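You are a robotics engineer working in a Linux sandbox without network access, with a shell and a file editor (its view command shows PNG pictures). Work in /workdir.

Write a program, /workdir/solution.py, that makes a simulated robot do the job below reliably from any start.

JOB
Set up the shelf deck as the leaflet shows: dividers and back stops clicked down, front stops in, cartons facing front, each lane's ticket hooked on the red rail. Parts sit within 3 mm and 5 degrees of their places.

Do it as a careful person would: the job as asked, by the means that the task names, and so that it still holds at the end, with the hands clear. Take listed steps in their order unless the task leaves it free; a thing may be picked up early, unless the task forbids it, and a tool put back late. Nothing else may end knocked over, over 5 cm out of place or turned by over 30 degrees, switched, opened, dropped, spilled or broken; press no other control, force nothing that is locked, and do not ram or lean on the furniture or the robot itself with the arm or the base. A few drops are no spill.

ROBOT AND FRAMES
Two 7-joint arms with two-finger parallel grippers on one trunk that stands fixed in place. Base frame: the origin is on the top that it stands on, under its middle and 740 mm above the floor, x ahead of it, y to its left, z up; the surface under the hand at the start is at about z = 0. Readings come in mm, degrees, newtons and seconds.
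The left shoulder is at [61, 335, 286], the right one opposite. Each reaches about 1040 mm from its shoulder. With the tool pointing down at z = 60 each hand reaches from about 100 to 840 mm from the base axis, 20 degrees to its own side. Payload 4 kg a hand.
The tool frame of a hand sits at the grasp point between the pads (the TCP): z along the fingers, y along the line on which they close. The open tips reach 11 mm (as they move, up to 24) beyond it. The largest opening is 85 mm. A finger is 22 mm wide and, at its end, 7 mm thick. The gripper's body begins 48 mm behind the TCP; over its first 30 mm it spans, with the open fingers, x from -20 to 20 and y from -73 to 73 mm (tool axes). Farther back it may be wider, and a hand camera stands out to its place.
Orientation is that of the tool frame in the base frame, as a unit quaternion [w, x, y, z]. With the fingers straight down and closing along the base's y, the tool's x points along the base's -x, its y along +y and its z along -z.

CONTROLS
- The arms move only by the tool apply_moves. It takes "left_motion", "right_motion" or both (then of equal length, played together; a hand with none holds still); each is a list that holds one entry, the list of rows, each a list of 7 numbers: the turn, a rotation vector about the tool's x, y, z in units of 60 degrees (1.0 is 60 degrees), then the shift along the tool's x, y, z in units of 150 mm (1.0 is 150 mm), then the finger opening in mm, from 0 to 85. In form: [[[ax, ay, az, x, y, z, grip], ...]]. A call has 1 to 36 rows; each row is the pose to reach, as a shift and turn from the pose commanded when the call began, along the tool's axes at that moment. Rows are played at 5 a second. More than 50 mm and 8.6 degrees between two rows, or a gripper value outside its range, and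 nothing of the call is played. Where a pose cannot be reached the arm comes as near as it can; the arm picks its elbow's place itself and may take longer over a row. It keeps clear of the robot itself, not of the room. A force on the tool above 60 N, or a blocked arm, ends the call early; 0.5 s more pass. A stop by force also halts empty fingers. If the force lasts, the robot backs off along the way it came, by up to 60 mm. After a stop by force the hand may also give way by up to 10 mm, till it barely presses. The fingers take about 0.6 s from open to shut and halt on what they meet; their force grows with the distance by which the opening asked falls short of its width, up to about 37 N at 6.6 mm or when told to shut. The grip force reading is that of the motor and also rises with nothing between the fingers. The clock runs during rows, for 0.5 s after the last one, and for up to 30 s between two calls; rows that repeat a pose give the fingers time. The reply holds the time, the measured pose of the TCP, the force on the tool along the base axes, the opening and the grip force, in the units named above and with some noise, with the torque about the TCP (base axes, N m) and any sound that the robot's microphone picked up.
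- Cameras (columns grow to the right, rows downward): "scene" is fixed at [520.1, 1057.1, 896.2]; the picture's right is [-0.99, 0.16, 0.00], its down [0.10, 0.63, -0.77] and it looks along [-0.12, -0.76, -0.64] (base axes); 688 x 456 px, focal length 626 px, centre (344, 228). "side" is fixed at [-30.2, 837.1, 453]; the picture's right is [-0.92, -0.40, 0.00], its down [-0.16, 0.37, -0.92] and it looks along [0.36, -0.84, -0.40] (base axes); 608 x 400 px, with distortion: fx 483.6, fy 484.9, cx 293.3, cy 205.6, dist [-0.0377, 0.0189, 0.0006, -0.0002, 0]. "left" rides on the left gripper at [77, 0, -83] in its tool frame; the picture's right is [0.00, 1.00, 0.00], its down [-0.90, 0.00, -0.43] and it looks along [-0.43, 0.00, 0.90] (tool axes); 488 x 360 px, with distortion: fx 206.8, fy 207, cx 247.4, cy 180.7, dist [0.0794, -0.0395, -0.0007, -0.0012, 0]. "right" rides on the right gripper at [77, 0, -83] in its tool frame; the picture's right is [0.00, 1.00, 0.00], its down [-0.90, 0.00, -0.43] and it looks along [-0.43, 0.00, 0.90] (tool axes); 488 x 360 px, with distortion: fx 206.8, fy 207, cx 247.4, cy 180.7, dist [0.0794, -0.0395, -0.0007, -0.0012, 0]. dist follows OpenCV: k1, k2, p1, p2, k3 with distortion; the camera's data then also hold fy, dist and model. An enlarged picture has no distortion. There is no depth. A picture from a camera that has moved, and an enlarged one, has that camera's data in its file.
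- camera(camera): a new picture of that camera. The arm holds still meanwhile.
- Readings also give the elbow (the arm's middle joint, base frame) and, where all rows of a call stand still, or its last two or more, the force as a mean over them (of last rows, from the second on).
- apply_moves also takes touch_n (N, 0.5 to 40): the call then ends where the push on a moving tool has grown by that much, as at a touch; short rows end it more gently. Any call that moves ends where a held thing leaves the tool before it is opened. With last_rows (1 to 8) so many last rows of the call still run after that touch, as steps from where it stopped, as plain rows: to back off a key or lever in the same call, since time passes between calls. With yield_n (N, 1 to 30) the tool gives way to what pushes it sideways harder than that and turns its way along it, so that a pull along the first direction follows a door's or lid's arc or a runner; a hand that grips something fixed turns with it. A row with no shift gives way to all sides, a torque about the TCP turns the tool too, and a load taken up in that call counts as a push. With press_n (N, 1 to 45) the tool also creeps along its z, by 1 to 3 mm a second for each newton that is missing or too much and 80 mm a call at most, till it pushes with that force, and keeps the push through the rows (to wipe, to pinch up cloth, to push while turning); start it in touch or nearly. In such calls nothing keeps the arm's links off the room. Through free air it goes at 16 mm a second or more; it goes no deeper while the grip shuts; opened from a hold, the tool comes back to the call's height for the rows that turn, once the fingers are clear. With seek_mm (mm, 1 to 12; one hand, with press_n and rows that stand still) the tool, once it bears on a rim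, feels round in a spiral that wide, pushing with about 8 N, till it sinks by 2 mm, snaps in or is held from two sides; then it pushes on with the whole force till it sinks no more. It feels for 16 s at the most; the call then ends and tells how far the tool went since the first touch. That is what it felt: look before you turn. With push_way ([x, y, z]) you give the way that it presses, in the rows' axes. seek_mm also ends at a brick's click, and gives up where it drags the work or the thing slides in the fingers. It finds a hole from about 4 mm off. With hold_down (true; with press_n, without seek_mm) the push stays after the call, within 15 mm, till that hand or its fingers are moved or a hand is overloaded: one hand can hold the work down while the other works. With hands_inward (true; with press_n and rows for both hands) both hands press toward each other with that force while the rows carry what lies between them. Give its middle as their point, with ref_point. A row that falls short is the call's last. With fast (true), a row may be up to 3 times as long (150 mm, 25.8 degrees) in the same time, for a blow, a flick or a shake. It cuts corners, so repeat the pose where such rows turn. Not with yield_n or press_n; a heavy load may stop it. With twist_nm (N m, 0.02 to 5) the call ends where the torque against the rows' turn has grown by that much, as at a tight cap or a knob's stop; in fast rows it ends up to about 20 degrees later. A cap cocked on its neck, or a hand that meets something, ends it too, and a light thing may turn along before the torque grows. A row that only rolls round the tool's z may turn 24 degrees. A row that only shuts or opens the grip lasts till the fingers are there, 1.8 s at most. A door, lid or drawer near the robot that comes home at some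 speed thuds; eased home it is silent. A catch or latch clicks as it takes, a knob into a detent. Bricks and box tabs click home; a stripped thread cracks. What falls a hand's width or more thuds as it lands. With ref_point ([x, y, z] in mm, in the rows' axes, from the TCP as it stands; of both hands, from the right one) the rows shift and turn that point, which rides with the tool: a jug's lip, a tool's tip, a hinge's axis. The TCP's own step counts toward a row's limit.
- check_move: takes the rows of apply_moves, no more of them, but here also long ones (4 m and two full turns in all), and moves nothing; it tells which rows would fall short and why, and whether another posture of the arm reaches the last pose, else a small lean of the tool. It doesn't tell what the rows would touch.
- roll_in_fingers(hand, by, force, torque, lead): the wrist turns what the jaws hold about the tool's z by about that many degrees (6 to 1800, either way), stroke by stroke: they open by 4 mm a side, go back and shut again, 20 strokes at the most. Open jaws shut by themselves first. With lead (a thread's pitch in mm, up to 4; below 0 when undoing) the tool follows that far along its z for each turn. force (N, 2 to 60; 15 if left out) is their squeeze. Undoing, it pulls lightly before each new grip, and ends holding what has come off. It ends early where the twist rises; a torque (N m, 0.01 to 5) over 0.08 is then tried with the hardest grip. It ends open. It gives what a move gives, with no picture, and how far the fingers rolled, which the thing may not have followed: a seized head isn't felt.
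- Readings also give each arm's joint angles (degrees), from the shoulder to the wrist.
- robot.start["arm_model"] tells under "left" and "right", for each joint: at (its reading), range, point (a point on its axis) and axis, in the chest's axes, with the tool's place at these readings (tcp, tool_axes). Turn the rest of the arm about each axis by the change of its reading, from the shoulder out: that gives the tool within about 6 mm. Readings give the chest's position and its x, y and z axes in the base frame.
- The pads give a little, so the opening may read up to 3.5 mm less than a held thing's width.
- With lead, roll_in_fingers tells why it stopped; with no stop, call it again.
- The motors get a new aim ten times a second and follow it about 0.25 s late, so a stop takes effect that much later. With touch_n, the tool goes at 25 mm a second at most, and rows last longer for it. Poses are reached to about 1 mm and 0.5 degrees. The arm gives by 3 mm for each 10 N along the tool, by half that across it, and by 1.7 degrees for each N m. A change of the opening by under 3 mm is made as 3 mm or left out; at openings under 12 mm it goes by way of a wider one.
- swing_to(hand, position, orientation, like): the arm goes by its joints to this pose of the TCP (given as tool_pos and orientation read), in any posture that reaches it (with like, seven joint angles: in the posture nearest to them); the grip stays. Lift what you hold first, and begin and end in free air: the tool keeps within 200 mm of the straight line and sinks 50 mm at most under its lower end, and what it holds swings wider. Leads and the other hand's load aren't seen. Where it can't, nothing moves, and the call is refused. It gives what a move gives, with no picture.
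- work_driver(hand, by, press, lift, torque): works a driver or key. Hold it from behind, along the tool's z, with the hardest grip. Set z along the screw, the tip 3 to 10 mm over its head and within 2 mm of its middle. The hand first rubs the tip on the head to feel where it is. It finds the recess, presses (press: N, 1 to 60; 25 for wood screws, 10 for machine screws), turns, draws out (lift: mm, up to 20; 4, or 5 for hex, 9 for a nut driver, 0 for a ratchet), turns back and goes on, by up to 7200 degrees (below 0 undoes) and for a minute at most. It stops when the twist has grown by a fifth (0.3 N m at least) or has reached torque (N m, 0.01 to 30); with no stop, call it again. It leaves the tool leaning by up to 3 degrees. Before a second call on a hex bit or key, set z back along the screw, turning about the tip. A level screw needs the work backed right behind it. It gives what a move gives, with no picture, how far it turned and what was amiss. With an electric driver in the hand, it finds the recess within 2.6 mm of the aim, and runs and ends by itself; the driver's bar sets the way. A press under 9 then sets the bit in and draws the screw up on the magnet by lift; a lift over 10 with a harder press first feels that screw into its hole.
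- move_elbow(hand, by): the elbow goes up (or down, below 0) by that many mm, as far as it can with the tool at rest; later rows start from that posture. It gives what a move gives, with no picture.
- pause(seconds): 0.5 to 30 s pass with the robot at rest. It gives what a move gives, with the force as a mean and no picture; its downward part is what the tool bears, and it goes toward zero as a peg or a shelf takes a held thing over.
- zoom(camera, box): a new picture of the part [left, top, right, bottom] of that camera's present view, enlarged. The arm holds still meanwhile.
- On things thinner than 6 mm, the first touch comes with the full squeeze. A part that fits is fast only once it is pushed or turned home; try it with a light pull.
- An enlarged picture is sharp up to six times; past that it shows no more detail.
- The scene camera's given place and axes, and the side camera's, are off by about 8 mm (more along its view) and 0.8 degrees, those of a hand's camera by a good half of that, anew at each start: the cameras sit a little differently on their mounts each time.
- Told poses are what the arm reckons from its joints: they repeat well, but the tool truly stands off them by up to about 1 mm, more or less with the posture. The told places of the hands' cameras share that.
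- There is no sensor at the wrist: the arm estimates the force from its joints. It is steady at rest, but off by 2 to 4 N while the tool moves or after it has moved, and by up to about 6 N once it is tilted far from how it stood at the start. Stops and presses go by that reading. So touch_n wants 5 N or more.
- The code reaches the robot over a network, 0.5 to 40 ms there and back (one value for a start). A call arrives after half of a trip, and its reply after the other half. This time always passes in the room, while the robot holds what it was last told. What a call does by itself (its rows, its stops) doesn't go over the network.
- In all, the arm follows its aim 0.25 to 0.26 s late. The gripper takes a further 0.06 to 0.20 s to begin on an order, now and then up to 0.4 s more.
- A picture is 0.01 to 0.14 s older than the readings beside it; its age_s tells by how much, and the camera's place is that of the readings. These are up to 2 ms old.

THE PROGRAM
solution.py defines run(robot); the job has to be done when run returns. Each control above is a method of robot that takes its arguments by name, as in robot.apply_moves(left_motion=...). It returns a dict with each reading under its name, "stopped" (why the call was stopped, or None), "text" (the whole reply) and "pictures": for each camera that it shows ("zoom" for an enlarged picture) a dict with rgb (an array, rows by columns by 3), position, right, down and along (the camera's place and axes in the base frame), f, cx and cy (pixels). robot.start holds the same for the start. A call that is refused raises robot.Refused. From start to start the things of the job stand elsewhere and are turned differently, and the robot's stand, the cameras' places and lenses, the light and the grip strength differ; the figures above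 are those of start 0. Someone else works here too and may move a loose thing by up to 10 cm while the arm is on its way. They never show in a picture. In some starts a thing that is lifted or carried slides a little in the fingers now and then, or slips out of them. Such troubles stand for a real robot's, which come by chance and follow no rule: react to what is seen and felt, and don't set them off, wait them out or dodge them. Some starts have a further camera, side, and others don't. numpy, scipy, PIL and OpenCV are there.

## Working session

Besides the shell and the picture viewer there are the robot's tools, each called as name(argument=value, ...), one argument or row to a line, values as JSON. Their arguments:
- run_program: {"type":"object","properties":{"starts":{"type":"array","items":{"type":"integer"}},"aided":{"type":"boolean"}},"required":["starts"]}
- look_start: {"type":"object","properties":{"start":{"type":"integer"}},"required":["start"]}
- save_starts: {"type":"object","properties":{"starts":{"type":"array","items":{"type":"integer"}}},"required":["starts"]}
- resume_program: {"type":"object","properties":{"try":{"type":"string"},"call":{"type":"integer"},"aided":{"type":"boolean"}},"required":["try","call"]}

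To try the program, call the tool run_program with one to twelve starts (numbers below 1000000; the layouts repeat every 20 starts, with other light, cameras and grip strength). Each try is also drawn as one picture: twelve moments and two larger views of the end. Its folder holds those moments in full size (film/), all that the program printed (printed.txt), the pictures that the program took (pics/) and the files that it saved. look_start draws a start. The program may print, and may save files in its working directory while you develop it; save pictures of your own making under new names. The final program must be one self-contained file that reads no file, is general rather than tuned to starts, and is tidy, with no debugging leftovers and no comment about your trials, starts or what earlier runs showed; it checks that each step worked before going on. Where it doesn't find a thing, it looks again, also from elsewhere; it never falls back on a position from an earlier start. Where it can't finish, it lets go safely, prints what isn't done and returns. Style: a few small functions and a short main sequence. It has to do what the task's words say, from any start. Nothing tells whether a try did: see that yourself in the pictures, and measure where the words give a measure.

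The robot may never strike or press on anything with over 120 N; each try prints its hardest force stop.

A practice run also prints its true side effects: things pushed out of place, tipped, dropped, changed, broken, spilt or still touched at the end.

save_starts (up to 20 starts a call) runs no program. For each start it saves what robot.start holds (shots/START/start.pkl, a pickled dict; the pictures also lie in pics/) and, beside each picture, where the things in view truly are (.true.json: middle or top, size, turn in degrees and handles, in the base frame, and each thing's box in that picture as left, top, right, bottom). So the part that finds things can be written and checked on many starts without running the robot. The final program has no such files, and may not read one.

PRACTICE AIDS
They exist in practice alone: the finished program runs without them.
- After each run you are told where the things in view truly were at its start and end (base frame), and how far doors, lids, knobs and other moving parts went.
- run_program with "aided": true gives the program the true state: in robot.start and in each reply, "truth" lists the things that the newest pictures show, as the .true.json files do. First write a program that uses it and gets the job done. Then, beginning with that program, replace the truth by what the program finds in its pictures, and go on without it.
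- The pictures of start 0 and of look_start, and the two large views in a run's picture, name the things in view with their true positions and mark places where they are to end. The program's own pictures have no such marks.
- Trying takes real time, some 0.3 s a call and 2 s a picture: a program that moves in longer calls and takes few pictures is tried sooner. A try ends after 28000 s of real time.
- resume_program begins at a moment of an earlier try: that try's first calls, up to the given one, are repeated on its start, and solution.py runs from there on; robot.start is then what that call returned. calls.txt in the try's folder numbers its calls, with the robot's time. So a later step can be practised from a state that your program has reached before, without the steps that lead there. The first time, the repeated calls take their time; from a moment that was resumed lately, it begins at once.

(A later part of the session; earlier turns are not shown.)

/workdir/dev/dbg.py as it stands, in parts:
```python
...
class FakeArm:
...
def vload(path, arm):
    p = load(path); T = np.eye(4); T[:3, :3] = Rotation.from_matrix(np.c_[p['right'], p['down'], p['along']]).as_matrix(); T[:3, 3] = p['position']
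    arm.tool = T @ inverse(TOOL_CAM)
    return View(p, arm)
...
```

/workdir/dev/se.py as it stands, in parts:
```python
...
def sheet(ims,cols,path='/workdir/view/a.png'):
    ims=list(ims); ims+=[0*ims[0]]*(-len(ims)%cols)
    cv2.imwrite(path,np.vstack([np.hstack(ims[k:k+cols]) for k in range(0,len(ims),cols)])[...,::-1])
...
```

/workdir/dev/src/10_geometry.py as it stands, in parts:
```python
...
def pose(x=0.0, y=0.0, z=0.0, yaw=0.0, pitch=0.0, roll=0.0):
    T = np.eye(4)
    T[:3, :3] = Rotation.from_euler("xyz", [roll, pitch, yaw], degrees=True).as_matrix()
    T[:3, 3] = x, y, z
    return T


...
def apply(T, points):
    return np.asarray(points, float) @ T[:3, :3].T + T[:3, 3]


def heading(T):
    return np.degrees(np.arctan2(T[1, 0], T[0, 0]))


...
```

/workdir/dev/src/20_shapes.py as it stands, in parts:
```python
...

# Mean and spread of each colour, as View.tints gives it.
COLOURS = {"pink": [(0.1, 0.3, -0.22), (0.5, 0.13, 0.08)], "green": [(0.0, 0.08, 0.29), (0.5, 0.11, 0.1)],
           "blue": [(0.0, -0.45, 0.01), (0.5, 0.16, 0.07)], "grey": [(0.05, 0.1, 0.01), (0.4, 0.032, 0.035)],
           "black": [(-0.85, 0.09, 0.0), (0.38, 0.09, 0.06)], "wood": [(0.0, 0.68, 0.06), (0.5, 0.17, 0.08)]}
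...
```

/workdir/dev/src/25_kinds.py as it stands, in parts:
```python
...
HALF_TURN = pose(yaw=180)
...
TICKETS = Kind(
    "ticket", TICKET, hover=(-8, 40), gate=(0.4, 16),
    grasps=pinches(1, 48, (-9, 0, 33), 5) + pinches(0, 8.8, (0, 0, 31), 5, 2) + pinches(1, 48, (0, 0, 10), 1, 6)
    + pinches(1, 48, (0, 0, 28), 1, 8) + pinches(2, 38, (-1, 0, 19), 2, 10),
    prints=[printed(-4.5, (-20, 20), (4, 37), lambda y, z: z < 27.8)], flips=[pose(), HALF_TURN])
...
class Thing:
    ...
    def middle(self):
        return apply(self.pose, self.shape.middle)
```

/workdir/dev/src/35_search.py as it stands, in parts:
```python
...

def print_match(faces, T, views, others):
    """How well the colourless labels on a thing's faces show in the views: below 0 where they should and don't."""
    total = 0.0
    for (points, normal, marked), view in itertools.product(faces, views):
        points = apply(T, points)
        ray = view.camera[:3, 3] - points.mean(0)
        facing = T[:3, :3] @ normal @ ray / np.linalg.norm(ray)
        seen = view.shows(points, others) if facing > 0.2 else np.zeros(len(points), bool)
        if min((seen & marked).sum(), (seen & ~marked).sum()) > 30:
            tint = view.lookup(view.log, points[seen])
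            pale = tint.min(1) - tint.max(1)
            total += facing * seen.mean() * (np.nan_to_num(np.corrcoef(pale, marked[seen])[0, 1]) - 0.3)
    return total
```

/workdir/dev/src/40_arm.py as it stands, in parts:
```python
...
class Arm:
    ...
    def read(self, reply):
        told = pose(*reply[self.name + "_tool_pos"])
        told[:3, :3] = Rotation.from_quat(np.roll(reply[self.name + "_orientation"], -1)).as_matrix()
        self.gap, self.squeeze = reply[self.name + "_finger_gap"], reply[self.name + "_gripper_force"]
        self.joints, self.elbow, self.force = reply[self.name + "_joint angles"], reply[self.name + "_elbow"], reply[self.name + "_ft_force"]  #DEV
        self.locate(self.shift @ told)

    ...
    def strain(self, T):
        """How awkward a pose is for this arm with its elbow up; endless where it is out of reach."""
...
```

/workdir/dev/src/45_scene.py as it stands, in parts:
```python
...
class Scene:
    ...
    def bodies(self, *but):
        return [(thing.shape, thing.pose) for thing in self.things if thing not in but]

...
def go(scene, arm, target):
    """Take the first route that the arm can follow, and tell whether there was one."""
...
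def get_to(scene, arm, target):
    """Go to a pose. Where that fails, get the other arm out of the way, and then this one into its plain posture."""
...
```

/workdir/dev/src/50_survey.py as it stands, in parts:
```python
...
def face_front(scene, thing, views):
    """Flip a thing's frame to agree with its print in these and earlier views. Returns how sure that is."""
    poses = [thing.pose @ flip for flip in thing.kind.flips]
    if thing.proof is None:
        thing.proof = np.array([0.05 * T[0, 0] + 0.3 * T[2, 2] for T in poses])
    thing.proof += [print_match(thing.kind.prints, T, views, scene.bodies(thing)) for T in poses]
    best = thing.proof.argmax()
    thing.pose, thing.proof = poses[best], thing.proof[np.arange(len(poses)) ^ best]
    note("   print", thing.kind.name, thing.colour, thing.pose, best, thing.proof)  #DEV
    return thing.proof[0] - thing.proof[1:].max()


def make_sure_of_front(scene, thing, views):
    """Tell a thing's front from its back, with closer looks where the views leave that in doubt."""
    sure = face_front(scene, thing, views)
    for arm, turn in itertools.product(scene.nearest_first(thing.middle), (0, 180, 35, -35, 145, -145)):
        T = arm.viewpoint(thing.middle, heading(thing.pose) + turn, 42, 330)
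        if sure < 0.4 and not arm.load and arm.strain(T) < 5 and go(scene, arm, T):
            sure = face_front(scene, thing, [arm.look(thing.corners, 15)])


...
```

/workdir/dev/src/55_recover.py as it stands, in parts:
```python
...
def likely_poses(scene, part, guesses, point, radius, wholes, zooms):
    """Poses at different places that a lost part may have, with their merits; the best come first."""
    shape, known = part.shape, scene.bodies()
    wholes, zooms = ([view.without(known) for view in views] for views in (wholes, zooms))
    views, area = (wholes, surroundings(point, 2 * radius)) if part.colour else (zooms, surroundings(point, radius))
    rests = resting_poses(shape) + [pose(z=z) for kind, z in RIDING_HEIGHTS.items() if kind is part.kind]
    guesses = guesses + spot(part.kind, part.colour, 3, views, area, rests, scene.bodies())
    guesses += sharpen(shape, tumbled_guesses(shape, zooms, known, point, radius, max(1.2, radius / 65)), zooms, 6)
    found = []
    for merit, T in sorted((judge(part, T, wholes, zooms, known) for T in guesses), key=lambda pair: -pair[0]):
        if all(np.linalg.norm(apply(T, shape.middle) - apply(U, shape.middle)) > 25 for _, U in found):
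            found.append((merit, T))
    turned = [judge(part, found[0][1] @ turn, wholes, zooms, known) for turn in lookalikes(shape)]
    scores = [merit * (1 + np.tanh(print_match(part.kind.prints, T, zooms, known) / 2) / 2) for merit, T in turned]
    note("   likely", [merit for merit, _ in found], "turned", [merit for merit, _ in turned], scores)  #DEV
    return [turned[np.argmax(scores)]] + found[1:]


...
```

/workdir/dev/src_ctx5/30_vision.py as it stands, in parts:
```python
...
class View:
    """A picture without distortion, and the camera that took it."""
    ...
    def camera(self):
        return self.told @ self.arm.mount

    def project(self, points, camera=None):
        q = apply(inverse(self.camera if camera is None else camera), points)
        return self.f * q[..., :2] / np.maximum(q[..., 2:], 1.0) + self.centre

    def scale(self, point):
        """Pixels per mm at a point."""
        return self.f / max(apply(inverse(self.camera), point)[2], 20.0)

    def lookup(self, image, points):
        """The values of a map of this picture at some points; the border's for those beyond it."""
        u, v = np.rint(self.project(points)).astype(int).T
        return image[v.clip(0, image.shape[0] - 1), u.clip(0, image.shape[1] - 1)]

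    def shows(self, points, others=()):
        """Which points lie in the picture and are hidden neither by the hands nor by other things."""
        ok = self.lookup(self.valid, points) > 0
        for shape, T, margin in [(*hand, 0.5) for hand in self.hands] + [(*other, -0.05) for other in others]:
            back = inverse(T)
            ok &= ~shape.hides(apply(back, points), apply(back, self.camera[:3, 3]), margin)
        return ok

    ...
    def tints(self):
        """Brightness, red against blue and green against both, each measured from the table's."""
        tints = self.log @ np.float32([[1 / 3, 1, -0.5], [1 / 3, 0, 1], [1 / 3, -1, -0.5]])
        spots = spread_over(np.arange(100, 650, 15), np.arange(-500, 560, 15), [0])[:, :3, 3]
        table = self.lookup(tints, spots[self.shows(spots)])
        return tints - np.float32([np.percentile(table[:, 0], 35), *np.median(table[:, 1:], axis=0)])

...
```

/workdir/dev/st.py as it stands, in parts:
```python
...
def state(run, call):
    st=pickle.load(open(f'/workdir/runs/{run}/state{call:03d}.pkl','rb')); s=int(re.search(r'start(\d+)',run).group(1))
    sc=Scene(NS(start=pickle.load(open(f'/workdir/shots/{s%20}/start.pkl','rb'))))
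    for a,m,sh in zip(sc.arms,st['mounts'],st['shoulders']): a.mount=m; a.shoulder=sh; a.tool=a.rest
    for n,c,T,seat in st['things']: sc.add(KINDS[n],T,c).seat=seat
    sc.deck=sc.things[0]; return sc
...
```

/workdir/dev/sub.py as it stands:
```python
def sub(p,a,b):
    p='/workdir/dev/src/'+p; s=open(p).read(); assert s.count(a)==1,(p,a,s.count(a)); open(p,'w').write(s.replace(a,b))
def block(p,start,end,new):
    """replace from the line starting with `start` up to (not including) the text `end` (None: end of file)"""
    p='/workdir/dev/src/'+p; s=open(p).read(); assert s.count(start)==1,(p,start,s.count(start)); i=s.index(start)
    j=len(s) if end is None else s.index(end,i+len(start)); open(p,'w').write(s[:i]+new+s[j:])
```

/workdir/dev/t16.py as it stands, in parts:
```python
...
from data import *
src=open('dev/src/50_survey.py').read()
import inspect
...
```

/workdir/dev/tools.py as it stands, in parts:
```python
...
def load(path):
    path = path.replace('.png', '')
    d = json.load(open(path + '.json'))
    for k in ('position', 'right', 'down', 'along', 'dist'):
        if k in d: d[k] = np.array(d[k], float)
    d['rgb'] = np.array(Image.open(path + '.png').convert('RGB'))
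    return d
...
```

```bash
cd /workdir && ls runs | tail -30; ls runs/020_start30 | head -50; ls runs/020_start30/pics | head -70; head -120 runs/020_start30/log.txt | cut -c1-220; cat dev/st.py dev/tools.py; df -h /workdir | tail -1
```

```text
016_start6
016_start7
016_start8
016_start9
017_start0
017_start1
017_start10
017_start13
017_start14
017_start15
017_start16
017_start17
017_start18
017_start19
017_start5
017_start6
018_start0
019_start0
020_start20
020_start23
020_start24
020_start25
020_start26
020_start30
020_start32
020_start33
020_start34
020_start37
020_start38
020_start39
calls.txt
film
film.png
log.txt
pics
printed.txt
s094_pickdivider.jpg
s106_holddivider.jpg
s118_sitsdivider.jpg
s123_pickdivider.jpg
s140_holddivider.jpg
s152_sitsdivider.jpg
s157_pickdivider.jpg
s174_holddivider.jpg
s186_sitsdivider.jpg
s191_pickdivider.jpg
s208_holddivider.jpg
s219_sitsdivider.jpg
s224_pickbackstop.jpg
s234_holdbackstop.jpg
s247_sitsbackstop.jpg
s252_pickbackstop.jpg
s262_holdbackstop.jpg
s274_sitsbackstop.jpg
s278_pickbackstop.jpg
s293_holdbackstop.jpg
s320_holdbackstop.jpg
s332_sitsbackstop.jpg
s342_pickfrontstop.jpg
s354_holdfrontstop.jpg
s363_sitsfrontstop.jpg
s374_pickfrontstop.jpg
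s386_holdfrontstop.jpg
s395_sitsfrontstop.jpg
s400_pickfrontstop.jpg
s410_holdfrontstop.jpg
s421_sitsfrontstop.jpg
s449_pickcarton.jpg
s470_holdcarton.jpg
s479_sitscarton.jpg
s491_pickcarton.jpg
s539_holdcarton.jpg
solution.py
state089.pkl
state118.pkl
state152.pkl
state186.pkl
state219.pkl
state247.pkl
state274.pkl
000_left.json
000_left.png
000_right.json
000_right.png
000_scene.json
000_scene.png
000_side.json
000_side.png
009_left.json
009_left.png
012_left.json
012_left.png
013_zoom.json
013_zoom.png
017_left.json
017_left.png
018_zoom.json
018_zoom.png
021_left.json
021_left.png
022_zoom.json
022_zoom.png
026_left.json
026_left.png
027_zoom.json
027_zoom.png
030_left.json
030_left.png
034_left.json
034_left.png
044_right.json
044_right.png
047_right.json
047_right.png
048_zoom.json
048_zoom.png
052_right.json
052_right.png
053_zoom.json
053_zoom.png
056_right.json
056_right.png
059_right.json
059_right.png
063_right.json
063_right.png
064_zoom.json
064_zoom.png
067_right.json
067_right.png
068_zoom.json
068_zoom.png
072_right.json
072_right.png
082_zoom.json
082_zoom.png
086_zoom.json
086_zoom.png
105_zoom.json
105_zoom.png
110_zoom.json
110_zoom.png
121_zoom.json
121_zoom.png
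122_zoom.json
122_zoom.png
123_zoom.json
123_zoom.png
124_zoom.json
124_zoom.png
  15 c5    21.5   go left [330.0 120.0 300.0] 25 [1.45 0.36] [72.7 -141.9] [26.0 6.1 -12.6 101.3 1.00 72.6 141.2] 703.8
  17 c6    21.5 deck 0.82 [350.6 72.0 5.8 -0.02 -0.09 -0.13]
  18 c8    23.4   go left [330.7 122.0 300.0] 1 [0.35 0.28] [72.4 -141.5] [26.1 6.1 -12.6 101.6 1.50 72.4 140.8] 703.9
  22 c12   26.6   go left [410.6 42.0 220.0] 12 [0.70 0.41] [63.9 -50.6] [40.7 24.3 2.30 92.2 -1.20 63.7 52.2] 668.9
  25 c16   30.1   go left [370.7 202.0 280.0] 13 [2.11 0.40] [68.7 24.0] [40.1 5.4 19.5 106.2 -1.80 68.6 -20.4] 705.0
  29 c20   33.3   go left [330.6 72.0 220.0] 12 [1.04 0.29] [58.6 134.3] [63.4 15.0 24.8 107.6 -7.0 58.9 -125.5] 691.9
  32 c24   36.0   go left [360.8 402.0 280.0] 9 [0.62 0.37] [68.4 57.2] [28.3 2.00 44.4 110.4 -1.80 68.5 -53.3] 706.1
  36 c27   41.0   go left [380.8 362.0 280.0] 21 [0.53 0.23] [68.3 -84.6] [29.0 3.9 37.4 108.5 -2.40 68.4 89.3] 705.1
  39 c28   41.0 mount left [-2.40 2.04 6.5 0.29 0.13 0.16] [353.5 70.6 0.01 -0.14 -0.01 0.01] [0.16 0.13 0.17 0.23]
  42 c30   45.5   go left [340.0 400.0 330.0] 11 [0.42 0.26] [77.7 -12.9] [24.8 -4.5 36.4 105.8 2.70 77.7 10.8] 705.8
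  43 c31   47.5   unwound left [6.7 -3.4 19.8 105.4 1.20 77.7 12.8]
  45 c33   50.0   go left [300.0 700.0 350.0] 8 [1.07 0.32] [85.0 -11.6] [-27.9 20.5 43.4 78.2 -13.7 86.9 25.5] 677.9
  47 c35   52.7   go right [422.6 -269.6 300.0] 10 [0.81 0.41] [73.4 -80.1] [10.0 9.2 1.30 97.7 -0.60 73.3 -79.0] 700.8
  50 c38   55.3   go right [413.4 40.4 220.0] 9 [1.02 0.16] [68.9 -136.7] [44.6 31.4 -2.90 80.2 1.80 68.3 -137.9] 645.1
  54 c42   58.7   go right [373.1 -59.5 280.0] 13 [0.80 0.36] [71.7 -40.5] [22.3 17.8 -24.4 92.0 7.5 71.7 -47.9] 687.0
  56 c46   60.3   go right [282.8 -169.3 300.0] 4 [0.49 0.38] [72.1 -16.9] [10.7 -3.1 -23.5 110.7 -1.10 72.1 -14.3] 705.8
  59 c49   63.1   go right [502.9 -149.8 300.0] 10 [0.62 0.38] [78.9 67.7] [5.4 26.1 -26.4 76.8 11.3 79.4 58.4] 664.9
  61 c52   65.5   go right [333.4 70.6 220.0] 8 [1.78 0.26] [66.5 33.9] [38.3 31.1 -28.0 85.3 15.4 67.6 21.0] 647.9
  64 c56   68.5   go right [353.1 -59.4 280.0] 11 [1.41 0.27] [71.1 127.4] [5.2 21.5 -51.5 93.8 17.3 73.1 109.9] 679.0
  67 c60   70.5   go right [452.7 -229.7 300.0] 5 [0.88 0.30] [74.6 125.1] [-17.7 18.9 -43.6 90.5 13.6 75.8 112.3] 685.0
  72 c61   70.5 mount right [0.97 -3.3 0.60 -0.11 0.60 0.26] [353.3 70.6 0.02 0.08 -0.01 0.01] [0.20 0.15 0.15 0.21]
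  76 c63   76.6   go right [340.0 -400.0 330.0] 19 [1.34 0.38] [78.2 12.9] [-32.2 -2.10 -17.2 104.2 -0.70 78.1 15.0] 705.9
  78 c64   78.8   unwound right [-3.6 -2.80 10.1 105.1 0.50 77.8 13.5]
  80 c66   81.2   go right [300.0 -700.0 350.0] 8 [1.01 0.35] [85.2 11.7] [-32.2 19.4 37.0 78.1 -11.7 86.3 23.6] 681.0
  88 c66   81.2    option leaflet None 0.49 [545.0 7.6 0.00 2.40 0.00 0.00] True
  96 c66   81.2    option carton pink 0.75 [495.0 -205.9 0.00 -9.8 0.00 0.00] True
  96 c66   81.2    option carton pink 0.73 [405.4 -313.9 0.00 174.0 0.00 0.00] True
 108 c66   81.2    option carton green 0.67 [531.3 -301.2 0.00 -3.4 0.00 0.00] True
 108 c66   81.2    option carton green 0.64 [411.1 -120.2 0.00 163.9 0.00 0.00] True
 119 c66   81.2    option carton blue 0.64 [489.8 -5.0 0.00 170.9 0.00 0.00] True
 119 c66   81.2    option carton blue 0.61 [417.7 -206.5 0.00 167.5 0.00 0.00] True
 119 c66   81.2    option carton blue 0.31 [374.4 -415.5 0.00 1.43 0.00 0.00] True
 119 c66   81.2    option carton blue 0.24 [521.1 -4.1 0.00 178.8 0.00 0.00] True
 144 c66   81.2    option divider grey 0.63 [243.6 285.3 0.00 176.8 0.00 0.00] True
 144 c66   81.2    option divider grey 0.61 [318.0 435.3 0.00 26.0 0.00 0.00] True
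 144 c66   81.2    option divider grey 0.60 [334.1 327.1 0.00 -0.41 0.00 0.00] True
 144 c66   81.2    option divider grey 0.56 [222.7 223.1 0.00 168.8 0.00 0.00] True
 166 c66   81.2    option back stop black 0.66 [482.5 304.7 0.00 -15.7 0.00 0.00] True
 166 c66   81.2    option back stop black 0.64 [513.9 398.6 0.00 8.4 0.00 0.00] True
 166 c66   81.2    option back stop black 0.56 [408.1 289.6 20.0 0.00 -90.0 46.9] True
 177 c66   81.2    option rack of the front stops wood 0.74 [329.2 -214.1 0.00 -170.1 0.00 0.00] True
 178 c66   81.2    option rack of the front stops wood 0.41 [192.3 -223.7 0.00 -160.5 0.00 0.00] True
 190 c66   81.2    option rack of the tickets wood 0.56 [187.8 -224.1 0.00 -161.3 0.00 0.00] True
 204 c66   81.2    option ticket pink 0.59 [188.0 -223.8 20.0 18.5 0.00 0.00] True
 204 c66   81.2    option ticket pink 0.25 [200.9 -217.5 20.0 -145.2 0.00 0.00] True
 204 c66   81.2    option ticket pink 0.15 [171.4 -216.1 20.0 32.7 0.00 0.00] True
 218 c66   81.2    option ticket green 0.69 [213.0 -297.8 20.0 18.5 0.00 0.00] True
 230 c66   81.2    option ticket blue 0.70 [163.0 -149.9 20.0 18.4 0.00 0.00] True
 230 c66   81.2    option ticket blue 0.37 [170.9 -137.5 20.0 13.6 0.00 0.00] True
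 230 c66   81.2    option ticket blue 0.34 [171.4 -137.3 20.0 13.8 0.00 0.00] True
 230 c66   81.2    option ticket blue 0.29 [174.7 -152.3 20.0 16.3 0.00 0.00] True
 232 c66   81.2    print carton pink [495.0 -205.9 0.00 170.2 0.00 0.00] 1 [-0.07 -0.23 -1.54 -0.42]
 254 c68  114.7   go right [616.5 -226.7 237.0] 15 [3.2 0.09] [106.5 -18.6] [12.0 53.3 15.1 37.6 -15.7 106.2 -13.3] 535.9
 255 c69  114.7    print carton pink [495.0 -205.9 0.00 170.2 0.00 0.00] 0 [-0.26 -0.86 -1.83 -0.71]
 256 c69  114.7    print carton pink [405.4 -313.9 0.00 -6.0 0.00 0.00] 1 [0.23 0.18 -0.28 -0.57]
 257 c71  116.4   go right [528.1 -326.5 237.0] 4 [2.39 0.24] [90.1 -5.9] [7.7 37.0 15.6 70.3 -9.2 90.3 1.40] 620.9
 258 c72  116.4    print carton pink [405.4 -313.9 0.00 174.0 0.00 0.00] 1 [0.06 -0.39 -0.87 -0.52]
 259 c72  116.4    print carton green [531.3 -301.2 0.00 -3.4 0.00 0.00] 0 [0.72 0.13 -0.22 -0.90]
 260 c72  116.4    print carton green [411.1 -120.2 0.00 -16.1 0.00 0.00] 1 [1.22 -0.24 -0.32 -1.27]
 261 c72  116.4    print carton blue [489.8 -5.0 0.00 -9.1 0.00 0.00] 1 [1.80 -0.22 -0.18 -2.00]
 262 c72  116.4    print carton blue [417.7 -206.5 0.00 -12.5 0.00 0.00] 1 [0.88 -0.15 -0.43 -0.98]
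 262 c72  116.4    print ticket pink [188.0 -223.8 20.0 -161.5 0.00 0.00] 1 [1.13 0.35]
 262 c72  116.4    print ticket green [213.0 -297.8 20.0 -161.5 0.00 0.00] 1 [1.15 0.35]
 263 c72  116.4    print ticket blue [163.0 -149.9 20.0 -161.6 0.00 0.00] 1 [0.92 0.35]
 265 c73  116.4    check: left hand would fall short: row 14, 15, 16 (row 14: joint 6, 7 at its end (1 is at the shoulder); short by 6.0 mm and 28.0 degrees; another posture of the arm reaches the last pose)
 266 c74  116.4    check: left hand would fall short: row 14, 15, 16 (row 14: joint 6, 7 at its end (1 is at the shoulder); short by 6.0 mm and 28.0 degrees; another posture of the arm reaches the last pose)
 267 c75  116.4    check: left hand would fall short: row 14, 15, 16 (row 14: joint 6, 7 at its end (1 is at the shoulder); short by 6.0 mm and 28.0 degrees; another posture of the arm reaches the last pose)
 269 c77  120.8   go right [340.0 -400.0 330.0] 6 [2.01 0.40] [78.0 12.8] [4.1 -2.70 17.5 104.8 0.70 78.0 13.1] 706.0
 270 c78  121.8   unwound right [4.0 -2.80 17.5 105.0 0.70 78.0 13.1]
 272 c80  124.2   go right [300.0 -700.0 350.0] 8 [1.68 0.49] [85.0 11.9] [-32.2 19.3 37.0 78.1 -11.8 86.1 23.7] 682.0
 273 c81  124.2    check: left hand would fall short: row 14, 15, 16 (row 14: joint 6, 7 at its end (1 is at the shoulder); short by 6.0 mm and 28.0 degrees; another posture of the arm reaches the last pose)
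 274 c82  124.2    check: left hand would fall short: row 14, 15, 16 (row 14: joint 6, 7 at its end (1 is at the shoulder); short by 6.0 mm and 28.0 degrees; another posture of the arm reaches the last pose)
 275 c83  124.2    check: left hand would fall short: row 14, 15, 16 (row 14: joint 6, 7 at its end (1 is at the shoulder); short by 6.0 mm and 28.0 degrees; another posture of the arm reaches the last pose)
 277 c85  126.6   go left [340.0 400.0 330.0] 8 [0.65 0.36] [77.7 -12.5] [4.9 -3.2 18.1 105.3 1.00 77.6 12.6] 706.0
 278 c86  127.7   unwound left [4.8 -3.2 18.2 105.3 0.90 77.7 13.3]
 282 c88  133.4   go left [451.2 -93.8 332.2] 25 [0.43 0.18] [80.4 -108.2] [43.9 33.8 -25.8 61.7 33.2 83.8 99.7] 637.0
 283 c89  133.4    panel 0 [[pink 671 15.0] [green 306 2.00] [blue 382 -13.0]]
 283 c89  133.4    panel -135 [[pink 767 19.0] [green 365 6.0] [blue 496 -11.0]]
 283 c89  133.4 plan divider grey [334.1 327.1 0.00 -0.41 0.00 0.00] left total 0.32 w 3 pick [336.2 327.1 58.9 179.6 -10.0 0.00] put [355.3 166.6 92.9 -179.9 -10.0 -0.01]  crowd 0.00 0.00
 288 c91  140.0   go left [340.6 327.0 145.7] 27 [1.13 0.33] [51.0 1.23] [7.8 17.5 9.4 121.7 -3.2 51.0 3.7] 687.0
 289 c94  140.0   seen 0.70 [-0.47 -0.51 0.06] 0.08
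 293 c96  145.7   at [0.63 -0.12 0.13 -0.07 -0.17 0.31] [-0.40 -0.70 0.70]
 295 c97  147.0   grip 2.90 39.2 [-1.10 -0.40 0.80]
 301 c100 151.9   go left [355.6 166.6 120.5] 13 [0.86 0.18] [49.6 21.8] [26.8 25.7 2.40 114.1 -6.8 49.6 -19.7] 665.0
 307 c102 156.6   go right [447.4 2.61 228.8] 19 [2.11 0.36] [72.3 -64.9] [25.6 34.3 9.6 85.5 -42.5 74.9 -60.7] 632.9
 309 c104 156.6    bearings 2 0.87 [-0.35 -0.06 -0.12]
 309 c104 156.6    anchor left 0.86 315 [-0.16 -0.14 0.14] [0.16 0.14 -0.14]
 309 c104 156.6    anchor right 0.91 507 [-0.48 0.05 -0.10] [0.48 -0.05 0.10]
 311 c106 156.6   hold 2 0.65 [-0.23 -0.09 -0.08 -0.04 -0.00 -0.22]
 315 c108 160.4   touch 1.31 [0.39 -0.19] [-1.30 -0.70 2.30]
 319 c110 162.7    heard snap
 319 c110 162.7   pressed True 0.12 [-7.0 2.20 33.8]
 326 c116 168.4    bearings 2 0.90 [0.02 0.08 -0.13]
 326 c116 168.4    anchor left 0.86 352 [-0.11 0.11 0.08] [0.27 0.03 -0.22]
 326 c116 168.4    anchor right 0.90 449 [0.04 0.07 -0.16] [0.45 -0.12 0.26]
 328 c118 168.4   sits 0.68 [-0.00 -0.13 0.16 -0.00 -0.09 0.06] 0.22 0.11
 328 c118 168.4 plan divider grey [318.0 435.3 0.00 26.0 0.00 0.00] left total 0.47 w 3 pick [319.9 436.2 58.9 -154.0 -10.0 -0.00] put [355.4 102.6 92.9 -179.9 -10.0 -0.01]  crowd 0.15 0.00
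 330 c120 171.7   go left [323.8 438.1 145.7] 7 [0.73 0.08] [51.5 3.5] [-8.8 18.2 17.9 120.8 -7.0 52.0 5.1] 685.1
 331 c123 171.7   seen 0.74 [-0.19 -0.64 0.02] 0.04
 336 c125 177.3   at [0.01 -0.41 0.22 -0.01 0.01 0.09] [-0.80 0.90 0.00]
 337 c126 178.7   grip 2.90 39.2 [-0.80 0.90 0.00]
 342 c129 183.5   go right [340.0 -400.0 330.0] 13 [0.82 0.16] [77.8 13.1] [5.0 -3.2 18.3 105.4 1.10 77.7 12.9] 705.9
 343 c130 184.6   unwound right [5.2 -3.1 18.2 105.1 1.10 77.9 12.7]
 346 c132 186.9   go right [300.0 -700.0 350.0] 8 [1.74 0.41] [85.1 11.9] [-32.7 19.5 36.5 78.2 -11.7 86.2 23.6] 680.9
 352 c134 191.1   go left [355.3 102.6 120.6] 17 [0.71 0.14] [51.9 29.1] [32.0 28.8 -1.50 108.2 -5.9 51.6 -29.3] 655.0
 357 c136 195.5   go right [447.7 -60.7 228.5] 17 [1.47 0.13] [74.5 -58.4] [20.6 32.5 12.3 89.5 -41.5 77.9 -53.3] 640.1
 359 c138 195.5    bearings 2 0.83 [0.09 -0.09 -0.16]
 359 c138 195.5    anchor left 0.85 289 [0.17 -0.18 0.05] [0.10 0.21 -0.27]
 359 c138 195.5    anchor right 0.84 436 [-0.03 0.03 0.05] [0.48 -0.15 0.20]
 361 c140 195.5   hold 2 0.73 [-0.43 -0.10 -0.23 -0.08 0.12 -0.10]
 365 c142 199.4   touch 1.85 [-0.13 -0.33] [-0.50 -1.10 1.80]
 369 c144 201.6    heard snap
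 369 c144 201.6   pressed True 0.55 [-6.6 3.4 34.0]
 376 c150 207.1    bearings 2 0.86 [0.16 -0.10 -0.13]
 376 c150 207.1    anchor left 0.88 319 [0.19 -0.14 -0.02] [-0.09 0.35 -0.25]
 376 c150 207.1    anchor right 0.83 380 [-0.01 -0.04 -0.03] [0.48 -0.10 0.23]
 377 c152 207.1   sits 0.69 [-0.01 -0.04 0.06 -0.15 -0.03 0.09] 0.07 0.18
 377 c152 207.1 plan divider grey [222.7 223.1 0.00 168.8 0.00 0.00] left total 1.24 w 3 pick [224.8 222.7 58.9 168.8 -10.0 0.00] put [355.5 38.6 92.9 -179.9 -10.0 -0.01]  crowd 0.00 0.00
 379 c154 209.9   go left [229.0 221.8 145.7] 5 [0.46 0.21] [46.5 15.0] [25.1 8.6 -3.2 134.5 -3.4 46.4 -14.8] 701.9
 379 c157 209.9   seen 0.74 [0.03 -0.01 0.04] 0.06
"""offline scenes from saved states"""
import sys, re; sys.path.insert(0,'/workdir/dev')
from t13 import *
def state(run, call):
    st=pickle.load(open(f'/workdir/runs/{run}/state{call:03d}.pkl','rb')); s=int(re.search(r'start(\d+)',run).group(1))
    sc=Scene(NS(start=pickle.load(open(f'/workdir/shots/{s%20}/start.pkl','rb'))))
    for a,m,sh in zip(sc.arms,st['mounts'],st['shoulders']): a.mount=m; a.shoulder=sh; a.tool=a.rest
    for n,c,T,seat in st['things']: sc.add(KINDS[n],T,c).seat=seat
    sc.deck=sc.things[0]; return sc
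def why(sc,part,grasp,T,slack):
    tool,hand=T@grasp.pose,hand_shape(grasp.opening(slack))
    return sorted((round(min(gap_between(hand,raised(tool,r),[(t.shape,t.pose)],30) for r in (0,30)),1),t.kind.name) for t in sc.things if t is not part)[:2]
import json, numpy as np, cv2
from PIL import Image
def load(path):
    path = path.replace('.png', '')
    d = json.load(open(path + '.json'))
    for k in ('position', 'right', 'down', 'along', 'dist'):
        if k in d: d[k] = np.array(d[k], float)
    d['rgb'] = np.array(Image.open(path + '.png').convert('RGB'))
    return d
def ray(p, u, v):
    d = p['right'] * (u - p['cx']) / p['f'] + p['down'] * (v - p['cy']) / p.get('fy', p['f']) + p['along']
    return d / np.linalg.norm(d)
def tri(obs):
    A = np.zeros((3, 3)); b = np.zeros(3)
    for p, u, v in obs:
        d = ray(p, u, v); M = np.eye(3) - np.outer(d, d); A += M; b += M @ p['position']
    X = np.linalg.solve(A, b)
    res = [np.linalg.norm(np.cross(X - p['position'], ray(p, u, v))) for p, u, v in obs]
    return X, np.array(res)
def onz(p, u, v, z):
    d = ray(p, u, v); return p['position'] + d * (z - p['position'][2]) / d[2]
/dev/vda        252G  4.4G   77G   6% /
```

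```bash
cd /workdir && cp -r dev/src dev/src_ctx6 && python3 - <<'E'
import sys; sys.path.insert(0,'dev')
from sub import *
block('35_search.py','def print_match(',None,'''def print_match(thing, T, views, others):
    """How well the white labels on a thing at a pose show in the views: below 0 where they should and don't."""
    total = 0.0
    for (points, normal, marked), view in itertools.product(thing.kind.prints, views):
        points = apply(T, points)
        ray = view.camera[:3, 3] - points.mean(0)
        facing = T[:3, :3] @ normal @ ray / np.linalg.norm(ray)
        seen = view.shows(points, others) if facing > 0.2 else np.zeros(len(points), bool)
        if min((seen & marked).sum(), (seen & ~marked).sum()) > 30:
            colourful = view.lookup(view.log, points[seen]) @ TINTS[:, 1:] @ COLOURS[thing.colour][0][1:]
            total += facing * seen.mean() * (np.nan_to_num(np.corrcoef(-colourful, marked[seen])[0, 1]) - 0.3)
    return total
''')
sub('20_shapes.py','''# Mean and spread of each colour, as View.tints gives it.
''','''# Brightness, red against blue and green against both; and the mean and spread of each colour in these terms.
TINTS = np.float32([[1 / 3, 1, -0.5], [1 / 3, 0, 1], [1 / 3, -1, -0.5]])
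''')
sub('30_vision.py','''        """Brightness, red against blue and green against both, each measured from the table's."""
        tints = self.log @ np.float32([[1 / 3, 1, -0.5], [1 / 3, 0, 1], [1 / 3, -1, -0.5]])
''','''        """The tints of the pixels, measured from the table's."""
        tints = self.log @ TINTS
''')
sub('50_survey.py','print_match(thing.kind.prints, T, views, scene.bodies(thing))','print_match(thing, T, views, scene.bodies(thing))')
sub('50_survey.py','arm.strain(T) < 5 and go(scene, arm, T)','arm.strain(T) < 5 and get_to(scene, arm, T)')
sub('55_recover.py','print_match(part.kind.prints, T, zooms, known)','print_match(part, T, zooms, known)')
E
cat > dev/sv.py <<'E'
"""offline replay of a run's survey"""
from st import *
def surveyed(run):
    d=f'/workdir/runs/{run}'; first=int(sorted(glob.glob(d+'/state*.pkl'))[0][-7:-4])
    sc=state(run,first)
    arms={a.name:FakeArm(a.mount) for a in sc.arms}
    calls=open(d+'/calls.txt').read().splitlines()
    fs=[f for f in sorted(glob.glob(d+'/pics/*.png')) if '/000_' not in f]
    wholes=[]; n=0
    for f in fs:
        k=f.split('_')[-1][:-4]
        if k!='zoom':
            wholes.append(vload(f,arms[k]))
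        if k=='right': n+=1
        if n==8: break
    return sc,wholes[1:]
def true_things(run):
    s=int(run.split('start')[1]); out={}
    for f in glob.glob(f'/workdir/shots/{s%20}/pics/*.true.json'):
        for t in json.load(open(f))['things']: out[(t['name'],tuple(t['centre']))]=t
    return list(out.values())
E
cat > dev/t31.py <<'E'
from sv import *
for d in sorted(glob.glob(f'/workdir/runs/{sys.argv[1]}_start*')):
    run=d.split('/')[-1]
    if not glob.glob(d+'/state*.pkl'): continue
    sc,views=surveyed(run); tr=true_things(run); out=[]
    for t in sc.things:
        if t.kind.prints:
            t.proof=None
            sure=face_front(sc,t,views)
            u=min(tr,key=lambda u:np.linalg.norm(np.array(u['centre'][:2])-t.middle[:2]))
            ok=abs((heading(t.pose)-90-u['turn_deg']+180)%360-180)<20 and t.pose[2,2]>0 if 'turn_deg' in u else u.keys()
            out.append(f"{t.colour[0]}{sure:.2f}{'' if ok is True or ok is np.True_ else ' WRONG' if not isinstance(ok,type({}.keys())) else ok}")
    print(run,len(views),out)
E
cd dev && python3 t31.py 020
```

```text
020_start20 14 ["p1.30dict_keys(['name', 'centre', 'size', 'yaw', 'tilt', 'foot_top_z', 'box'])", "p1.42dict_keys(['name', 'centre', 'size', 'yaw', 'tilt', 'foot_top_z', 'box'])", "g1.11dict_keys(['name', 'centre', 'size', 'yaw', 'tilt', 'foot_top_z', 'box'])", "g1.18dict_keys(['name', 'centre', 'size', 'yaw', 'tilt', 'foot_top_z', 'box'])", "b0.43dict_keys(['name', 'centre', 'size', 'yaw', 'tilt', 'foot_top_z', 'box'])", "b1.46dict_keys(['name', 'centre', 'size', 'yaw', 'tilt', 'foot_top_z', 'box'])", "p0.03dict_keys(['name', 'centre', 'size', 'yaw', 'tilt', 'foot_top_z'])", "g0.37dict_keys(['name', 'centre', 'size', 'yaw', 'tilt', 'foot_top_z'])", "b0.48dict_keys(['name', 'centre', 'size',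 'yaw', 'tilt', 'foot_top_z'])"]
020_start23 14 ["p1.60dict_keys(['name', 'centre', 'size', 'yaw', 'tilt', 'foot_top_z', 'box'])", "p0.97dict_keys(['name', 'centre', 'size', 'yaw', 'tilt', 'foot_top_z', 'box'])", "g1.72dict_keys(['name', 'centre', 'size', 'yaw', 'tilt', 'foot_top_z', 'box'])", "g0.95dict_keys(['name', 'centre', 'size', 'yaw', 'tilt', 'foot_top_z', 'box'])", "b1.98dict_keys(['name', 'centre', 'size', 'yaw', 'tilt', 'foot_top_z', 'box'])", "b0.97dict_keys(['name', 'centre', 'size', 'yaw', 'tilt', 'foot_top_z', 'box'])", "p0.21dict_keys(['name', 'centre', 'size', 'yaw', 'tilt', 'foot_top_z'])", "g0.52dict_keys(['name', 'centre', 'size', 'yaw', 'tilt', 'foot_top_z'])", "b0.54dict_keys(['name', 'centre', 'size', 'yaw', 'tilt', 'foot_top_z'])"]
020_start24 14 ["p1.54dict_keys(['name', 'centre', 'size', 'yaw', 'tilt', 'foot_top_z', 'box'])", "p0.35dict_keys(['name', 'centre', 'size', 'yaw', 'tilt', 'foot_top_z', 'box'])", "g0.64dict_keys(['name', 'centre', 'size', 'yaw', 'tilt', 'foot_top_z', 'box'])", "g0.14dict_keys(['name', 'centre', 'size', 'yaw', 'tilt', 'foot_top_z', 'box'])", "b1.08dict_keys(['name', 'centre', 'size', 'yaw', 'tilt', 'foot_top_z', 'box'])", "b0.69dict_keys(['name', 'centre', 'size', 'yaw', 'tilt', 'foot_top_z', 'box'])", "p0.14dict_keys(['name', 'centre', 'size', 'yaw', 'tilt', 'foot_top_z'])", "g0.23dict_keys(['name', 'centre', 'size', 'yaw', 'tilt', 'foot_top_z'])", "b0.52dict_keys(['name', 'centre', 'size', 'yaw', 'tilt', 'foot_top_z'])"]
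020_start25 14 ["p1.32dict_keys(['name', 'centre', 'size', 'yaw', 'tilt', 'foot_top_z', 'box'])", "p0.25dict_keys(['name', 'centre', 'size', 'yaw', 'tilt', 'foot_top_z'])", "g1.52dict_keys(['name', 'centre', 'size', 'yaw', 'tilt', 'foot_top_z', 'box'])", "g0.49dict_keys(['name', 'centre', 'size', 'yaw', 'tilt', 'foot_top_z', 'box'])", "b0.35dict_keys(['name', 'centre', 'size', 'yaw', 'tilt', 'foot_top_z', 'box'])", "b1.54dict_keys(['name', 'centre', 'size', 'yaw', 'tilt', 'foot_top_z', 'box'])", "p0.08dict_keys(['name', 'centre', 'size', 'yaw', 'tilt', 'foot_top_z'])", "g0.64dict_keys(['name', 'centre', 'size', 'yaw', 'tilt', 'foot_top_z'])", "b0.56dict_keys(['name', 'centre', 'size', 'yaw', 'tilt', 'foot_top_z'])"]
020_start26 14 ["p1.56dict_keys(['name', 'centre', 'size', 'yaw', 'tilt', 'foot_top_z', 'box'])", "p1.11dict_keys(['name', 'centre', 'size', 'yaw', 'tilt', 'foot_top_z', 'box'])", "g0.61dict_keys(['name', 'centre', 'size', 'yaw', 'tilt', 'foot_top_z', 'box'])", "g1.26dict_keys(['name', 'centre', 'size', 'yaw', 'tilt', 'foot_top_z', 'box'])", "b1.05dict_keys(['name', 'centre', 'size', 'yaw', 'tilt', 'foot_top_z', 'box'])", "b1.69dict_keys(['name', 'centre', 'size', 'yaw', 'tilt', 'foot_top_z', 'box'])", "p0.16dict_keys(['name', 'centre', 'size', 'yaw', 'tilt', 'foot_top_z'])", "g0.51dict_keys(['name', 'centre', 'size', 'yaw', 'tilt', 'foot_top_z'])", "b0.38dict_keys(['name', 'centre', 'size', 'yaw', 'tilt', 'foot_top_z'])"]
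020_start30 14 ["p1.00dict_keys(['name', 'centre', 'size', 'yaw', 'tilt', 'foot_top_z', 'box'])", "p0.30dict_keys(['name', 'centre', 'size', 'yaw', 'tilt', 'foot_top_z', 'box'])", "g0.72dict_keys(['name', 'centre', 'size', 'yaw', 'tilt', 'foot_top_z', 'box'])", "g1.38dict_keys(['name', 'centre', 'size', 'yaw', 'tilt', 'foot_top_z', 'box'])", "b1.97dict_keys(['name', 'centre', 'size', 'yaw', 'tilt', 'foot_top_z', 'box'])", "b1.04dict_keys(['name', 'centre', 'size', 'yaw', 'tilt', 'foot_top_z', 'box'])", "p0.13dict_keys(['name', 'centre', 'size', 'yaw', 'tilt', 'foot_top_z'])", "g0.55dict_keys(['name', 'centre', 'size', 'yaw', 'tilt', 'foot_top_z'])", "b0.54dict_keys(['name', 'centre', 'size', 'yaw', 'tilt', 'foot_top_z'])"]
020_start32 14 ["p0.28dict_keys(['name', 'centre', 'size', 'yaw', 'tilt', 'foot_top_z', 'box'])", "p1.27dict_keys(['name', 'centre', 'size', 'yaw', 'tilt', 'foot_top_z', 'box'])", "g0.53dict_keys(['name', 'centre', 'size', 'yaw', 'tilt', 'foot_top_z', 'box'])", "g0.74dict_keys(['name', 'centre', 'size', 'yaw', 'tilt', 'foot_top_z', 'box'])", "b0.35dict_keys(['name', 'centre', 'size', 'yaw', 'tilt', 'foot_top_z', 'box'])", "b0.75dict_keys(['name', 'centre', 'size', 'yaw', 'tilt', 'foot_top_z', 'box'])", "p0.32dict_keys(['name', 'centre', 'size', 'yaw', 'tilt', 'foot_top_z'])", "g0.25dict_keys(['name', 'centre', 'size', 'yaw', 'tilt', 'foot_top_z'])", "b0.35dict_keys(['name', 'centre', 'size', 'yaw', 'tilt', 'foot_top_z'])"]
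020_start34 14 ["p1.62dict_keys(['name', 'centre', 'size', 'yaw', 'tilt', 'foot_top_z', 'box'])", "p0.39dict_keys(['name', 'centre', 'size', 'yaw', 'tilt', 'foot_top_z'])", "g1.10dict_keys(['name', 'centre', 'size', 'yaw', 'tilt', 'foot_top_z'])", "g1.12dict_keys(['name', 'centre', 'size', 'yaw', 'tilt', 'foot_top_z'])", "b0.59dict_keys(['name', 'centre', 'size', 'yaw', 'tilt', 'foot_top_z'])", "b0.94dict_keys(['name', 'centre', 'size', 'yaw', 'tilt', 'foot_top_z'])", "p0.13dict_keys(['name', 'centre', 'size', 'yaw', 'tilt', 'foot_top_z'])", "g0.33dict_keys(['name', 'centre', 'size', 'yaw', 'tilt', 'foot_top_z'])", "b0.46dict_keys(['name', 'centre', 'size', 'yaw', 'tilt', 'foot_top_z'])"]
020_start37 14 ["p0.68dict_keys(['name', 'centre', 'size', 'yaw', 'tilt', 'foot_top_z', 'box'])", "p0.32dict_keys(['name', 'centre', 'size', 'yaw', 'tilt', 'foot_top_z'])", "g0.38dict_keys(['name', 'centre', 'size', 'yaw', 'tilt', 'foot_top_z'])", "g1.77dict_keys(['name', 'centre', 'size', 'yaw', 'tilt', 'foot_top_z', 'box'])", "b0.57dict_keys(['name', 'centre', 'size', 'yaw', 'tilt', 'foot_top_z', 'box'])", "b1.14dict_keys(['name', 'centre', 'size', 'yaw', 'tilt', 'foot_top_z'])", "p0.02dict_keys(['name', 'centre', 'size', 'yaw', 'tilt', 'foot_top_z'])", "g0.26dict_keys(['name', 'centre', 'size', 'yaw', 'tilt', 'foot_top_z'])", "b0.53dict_keys(['name', 'centre', 'size', 'yaw', 'tilt', 'foot_top_z'])"]
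020_start38 14 ["p1.04dict_keys(['name', 'centre', 'size', 'yaw', 'tilt', 'foot_top_z', 'box'])", "p0.60dict_keys(['name', 'centre', 'size', 'yaw', 'tilt', 'foot_top_z'])", "g0.60dict_keys(['name', 'centre', 'size', 'yaw', 'tilt', 'foot_top_z', 'box'])", "g0.81dict_keys(['name', 'centre', 'size', 'yaw', 'tilt', 'foot_top_z', 'box'])", "b0.61dict_keys(['name', 'centre', 'size', 'yaw', 'tilt', 'foot_top_z', 'box'])", "b2.66dict_keys(['name', 'centre', 'size', 'yaw', 'tilt', 'foot_top_z', 'box'])", "p0.11dict_keys(['name', 'centre', 'size', 'yaw', 'tilt', 'foot_top_z'])", "g0.82dict_keys(['name', 'centre', 'size', 'yaw', 'tilt', 'foot_top_z'])", "b0.79dict_keys(['name', 'centre', 'size', 'yaw', 'tilt', 'foot_top_z'])"]
020_start39 14 ["p0.50dict_keys(['name', 'centre', 'size', 'yaw', 'tilt', 'foot_top_z'])", "p1.48dict_keys(['name', 'centre', 'size', 'yaw', 'tilt', 'foot_top_z', 'box'])", "g0.54dict_keys(['name', 'centre', 'size', 'yaw', 'tilt', 'foot_top_z', 'box'])", "g1.62dict_keys(['name', 'centre', 'size', 'yaw', 'tilt', 'foot_top_z', 'box'])", "b0.52dict_keys(['name', 'centre', 'size', 'yaw', 'tilt', 'foot_top_z', 'box'])", "b1.06dict_keys(['name', 'centre', 'size', 'yaw', 'tilt', 'foot_top_z', 'box'])", "p0.06dict_keys(['name', 'centre', 'size', 'yaw', 'tilt', 'foot_top_z'])", "g0.46dict_keys(['name', 'centre', 'size', 'yaw', 'tilt', 'foot_top_z'])", "b0.72dict_keys(['name', 'centre', 'size', 'yaw', 'tilt', 'foot_top_z'])"]
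```

```bash
cd /workdir/dev && cat > t31.py <<'E'
from sv import *
for d in sorted(glob.glob(f'/workdir/runs/{sys.argv[1]}_start*')):
    run=d.split('/')[-1]
    if not glob.glob(d+'/state*.pkl'): continue
    sc,views=surveyed(run); tr=true_things(run); out=[]
    for t in sc.things:
        if t.kind.prints:
            t.proof=None
            sure=face_front(sc,t,views)
            u=min(tr,key=lambda u:np.linalg.norm(np.array(u['centre'][:2])-t.middle[:2]))
            ok=abs((heading(t.pose)-90-u['yaw']+180)%360-180)<20 and t.pose[2,2]>0
            out.append(f"{t.colour[0]}{sure:.2f}{'' if ok else ' WRONG'}")
    print(run,len(views),*out)
E
python3 t31.py 020
cat > t32.py <<'E'
from sv import *
ims=[]
for run in sys.argv[1:]:
    sc,views=surveyed(run)
    for t in [t for t in sc.things if t.kind is TICKETS]:
        pts,normal,marked=TICKETS.prints[0]
        P=apply(t.pose,pts)
        def facing(v,T): 
            ray=v.camera[:3,3]-P.mean(0); return T[:3,:3]@normal@ray/np.linalg.norm(ray)
        for T in (t.pose,t.pose@HALF_TURN):
            v=max(views,key=lambda v:facing(v,T)*v.shows(apply(T,pts),sc.bodies(t)).mean()*v.scale(t.middle))
            u,w=v.project(t.middle).astype(int)
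            pad=cv2.copyMakeBorder(v.rgb,30,30,30,30,0)
            ims.append(cv2.resize((255*(pad[w:w+60,u:u+60]/255.)**0.7).astype(np.uint8),(200,200),interpolation=cv2.INTER_CUBIC))
sheet(ims,'/workdir/view/a.png',6)
E
python3 t32.py 020_start20 020_start37 020_start25 020_start39
```

```text
020_start20 14 p1.30 p1.42 g1.11 g1.18 b0.43 b1.46 p0.03 WRONG g0.37 WRONG b0.48 WRONG
020_start23 14 p1.60 p0.97 g1.72 g0.95 b1.98 b0.97 p0.21 g0.52 WRONG b0.54 WRONG
020_start24 14 p1.54 p0.35 g0.64 g0.14 b1.08 b0.69 p0.14 WRONG g0.23 WRONG b0.52 WRONG
020_start25 14 p1.32 p0.25 g1.52 g0.49 b0.35 b1.54 p0.08 WRONG g0.64 WRONG b0.56 WRONG
020_start26 14 p1.56 p1.11 g0.61 g1.26 b1.05 b1.69 p0.16 WRONG g0.51 WRONG b0.38 WRONG
020_start30 14 p1.00 p0.30 g0.72 g1.38 b1.97 b1.04 p0.13 WRONG g0.55 WRONG b0.54 WRONG
020_start32 14 p0.28 p1.27 g0.53 g0.74 b0.35 b0.75 p0.32 g0.25 WRONG b0.35 WRONG
020_start34 14 p1.62 p0.39 g1.10 g1.12 b0.59 b0.94 p0.13 g0.33 WRONG b0.46 WRONG
020_start37 14 p0.68 p0.32 g0.38 g1.77 b0.57 b1.14 p0.02 g0.26 WRONG b0.53 WRONG
020_start38 14 p1.04 p0.60 g0.60 g0.81 b0.61 b2.66 p0.11 WRONG g0.82 WRONG b0.79 WRONG
020_start39 14 p0.50 p1.48 g0.54 g1.62 b0.52 b1.06 p0.06 g0.46 WRONG b0.72 WRONGTraceback (most recent call last):
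  File "/workdir/dev/t32.py", line 14, in <module>
    ims.append(cv2.resize((255*(pad[w:w+60,u:u+60]/255.)**0.7).astype(np.uint8),(200,200),interpolation=cv2.INTER_CUBIC))
               ~~~~~~~~~~^^^^^^^^^^^^^^^^^^^^^^^^^^^^^^^^^^^^^^^^^^^^^^^^^^^^^^^^^^^^^^^^^^^^^^^^^^^^^^^^^^^^^^^^^^^^^^^
cv2.error: OpenCV(4.12.0) /io/opencv/modules/imgproc/src/resize.cpp:4208: error: (-215:Assertion failed) !ssize.empty() in function 'resize'
```

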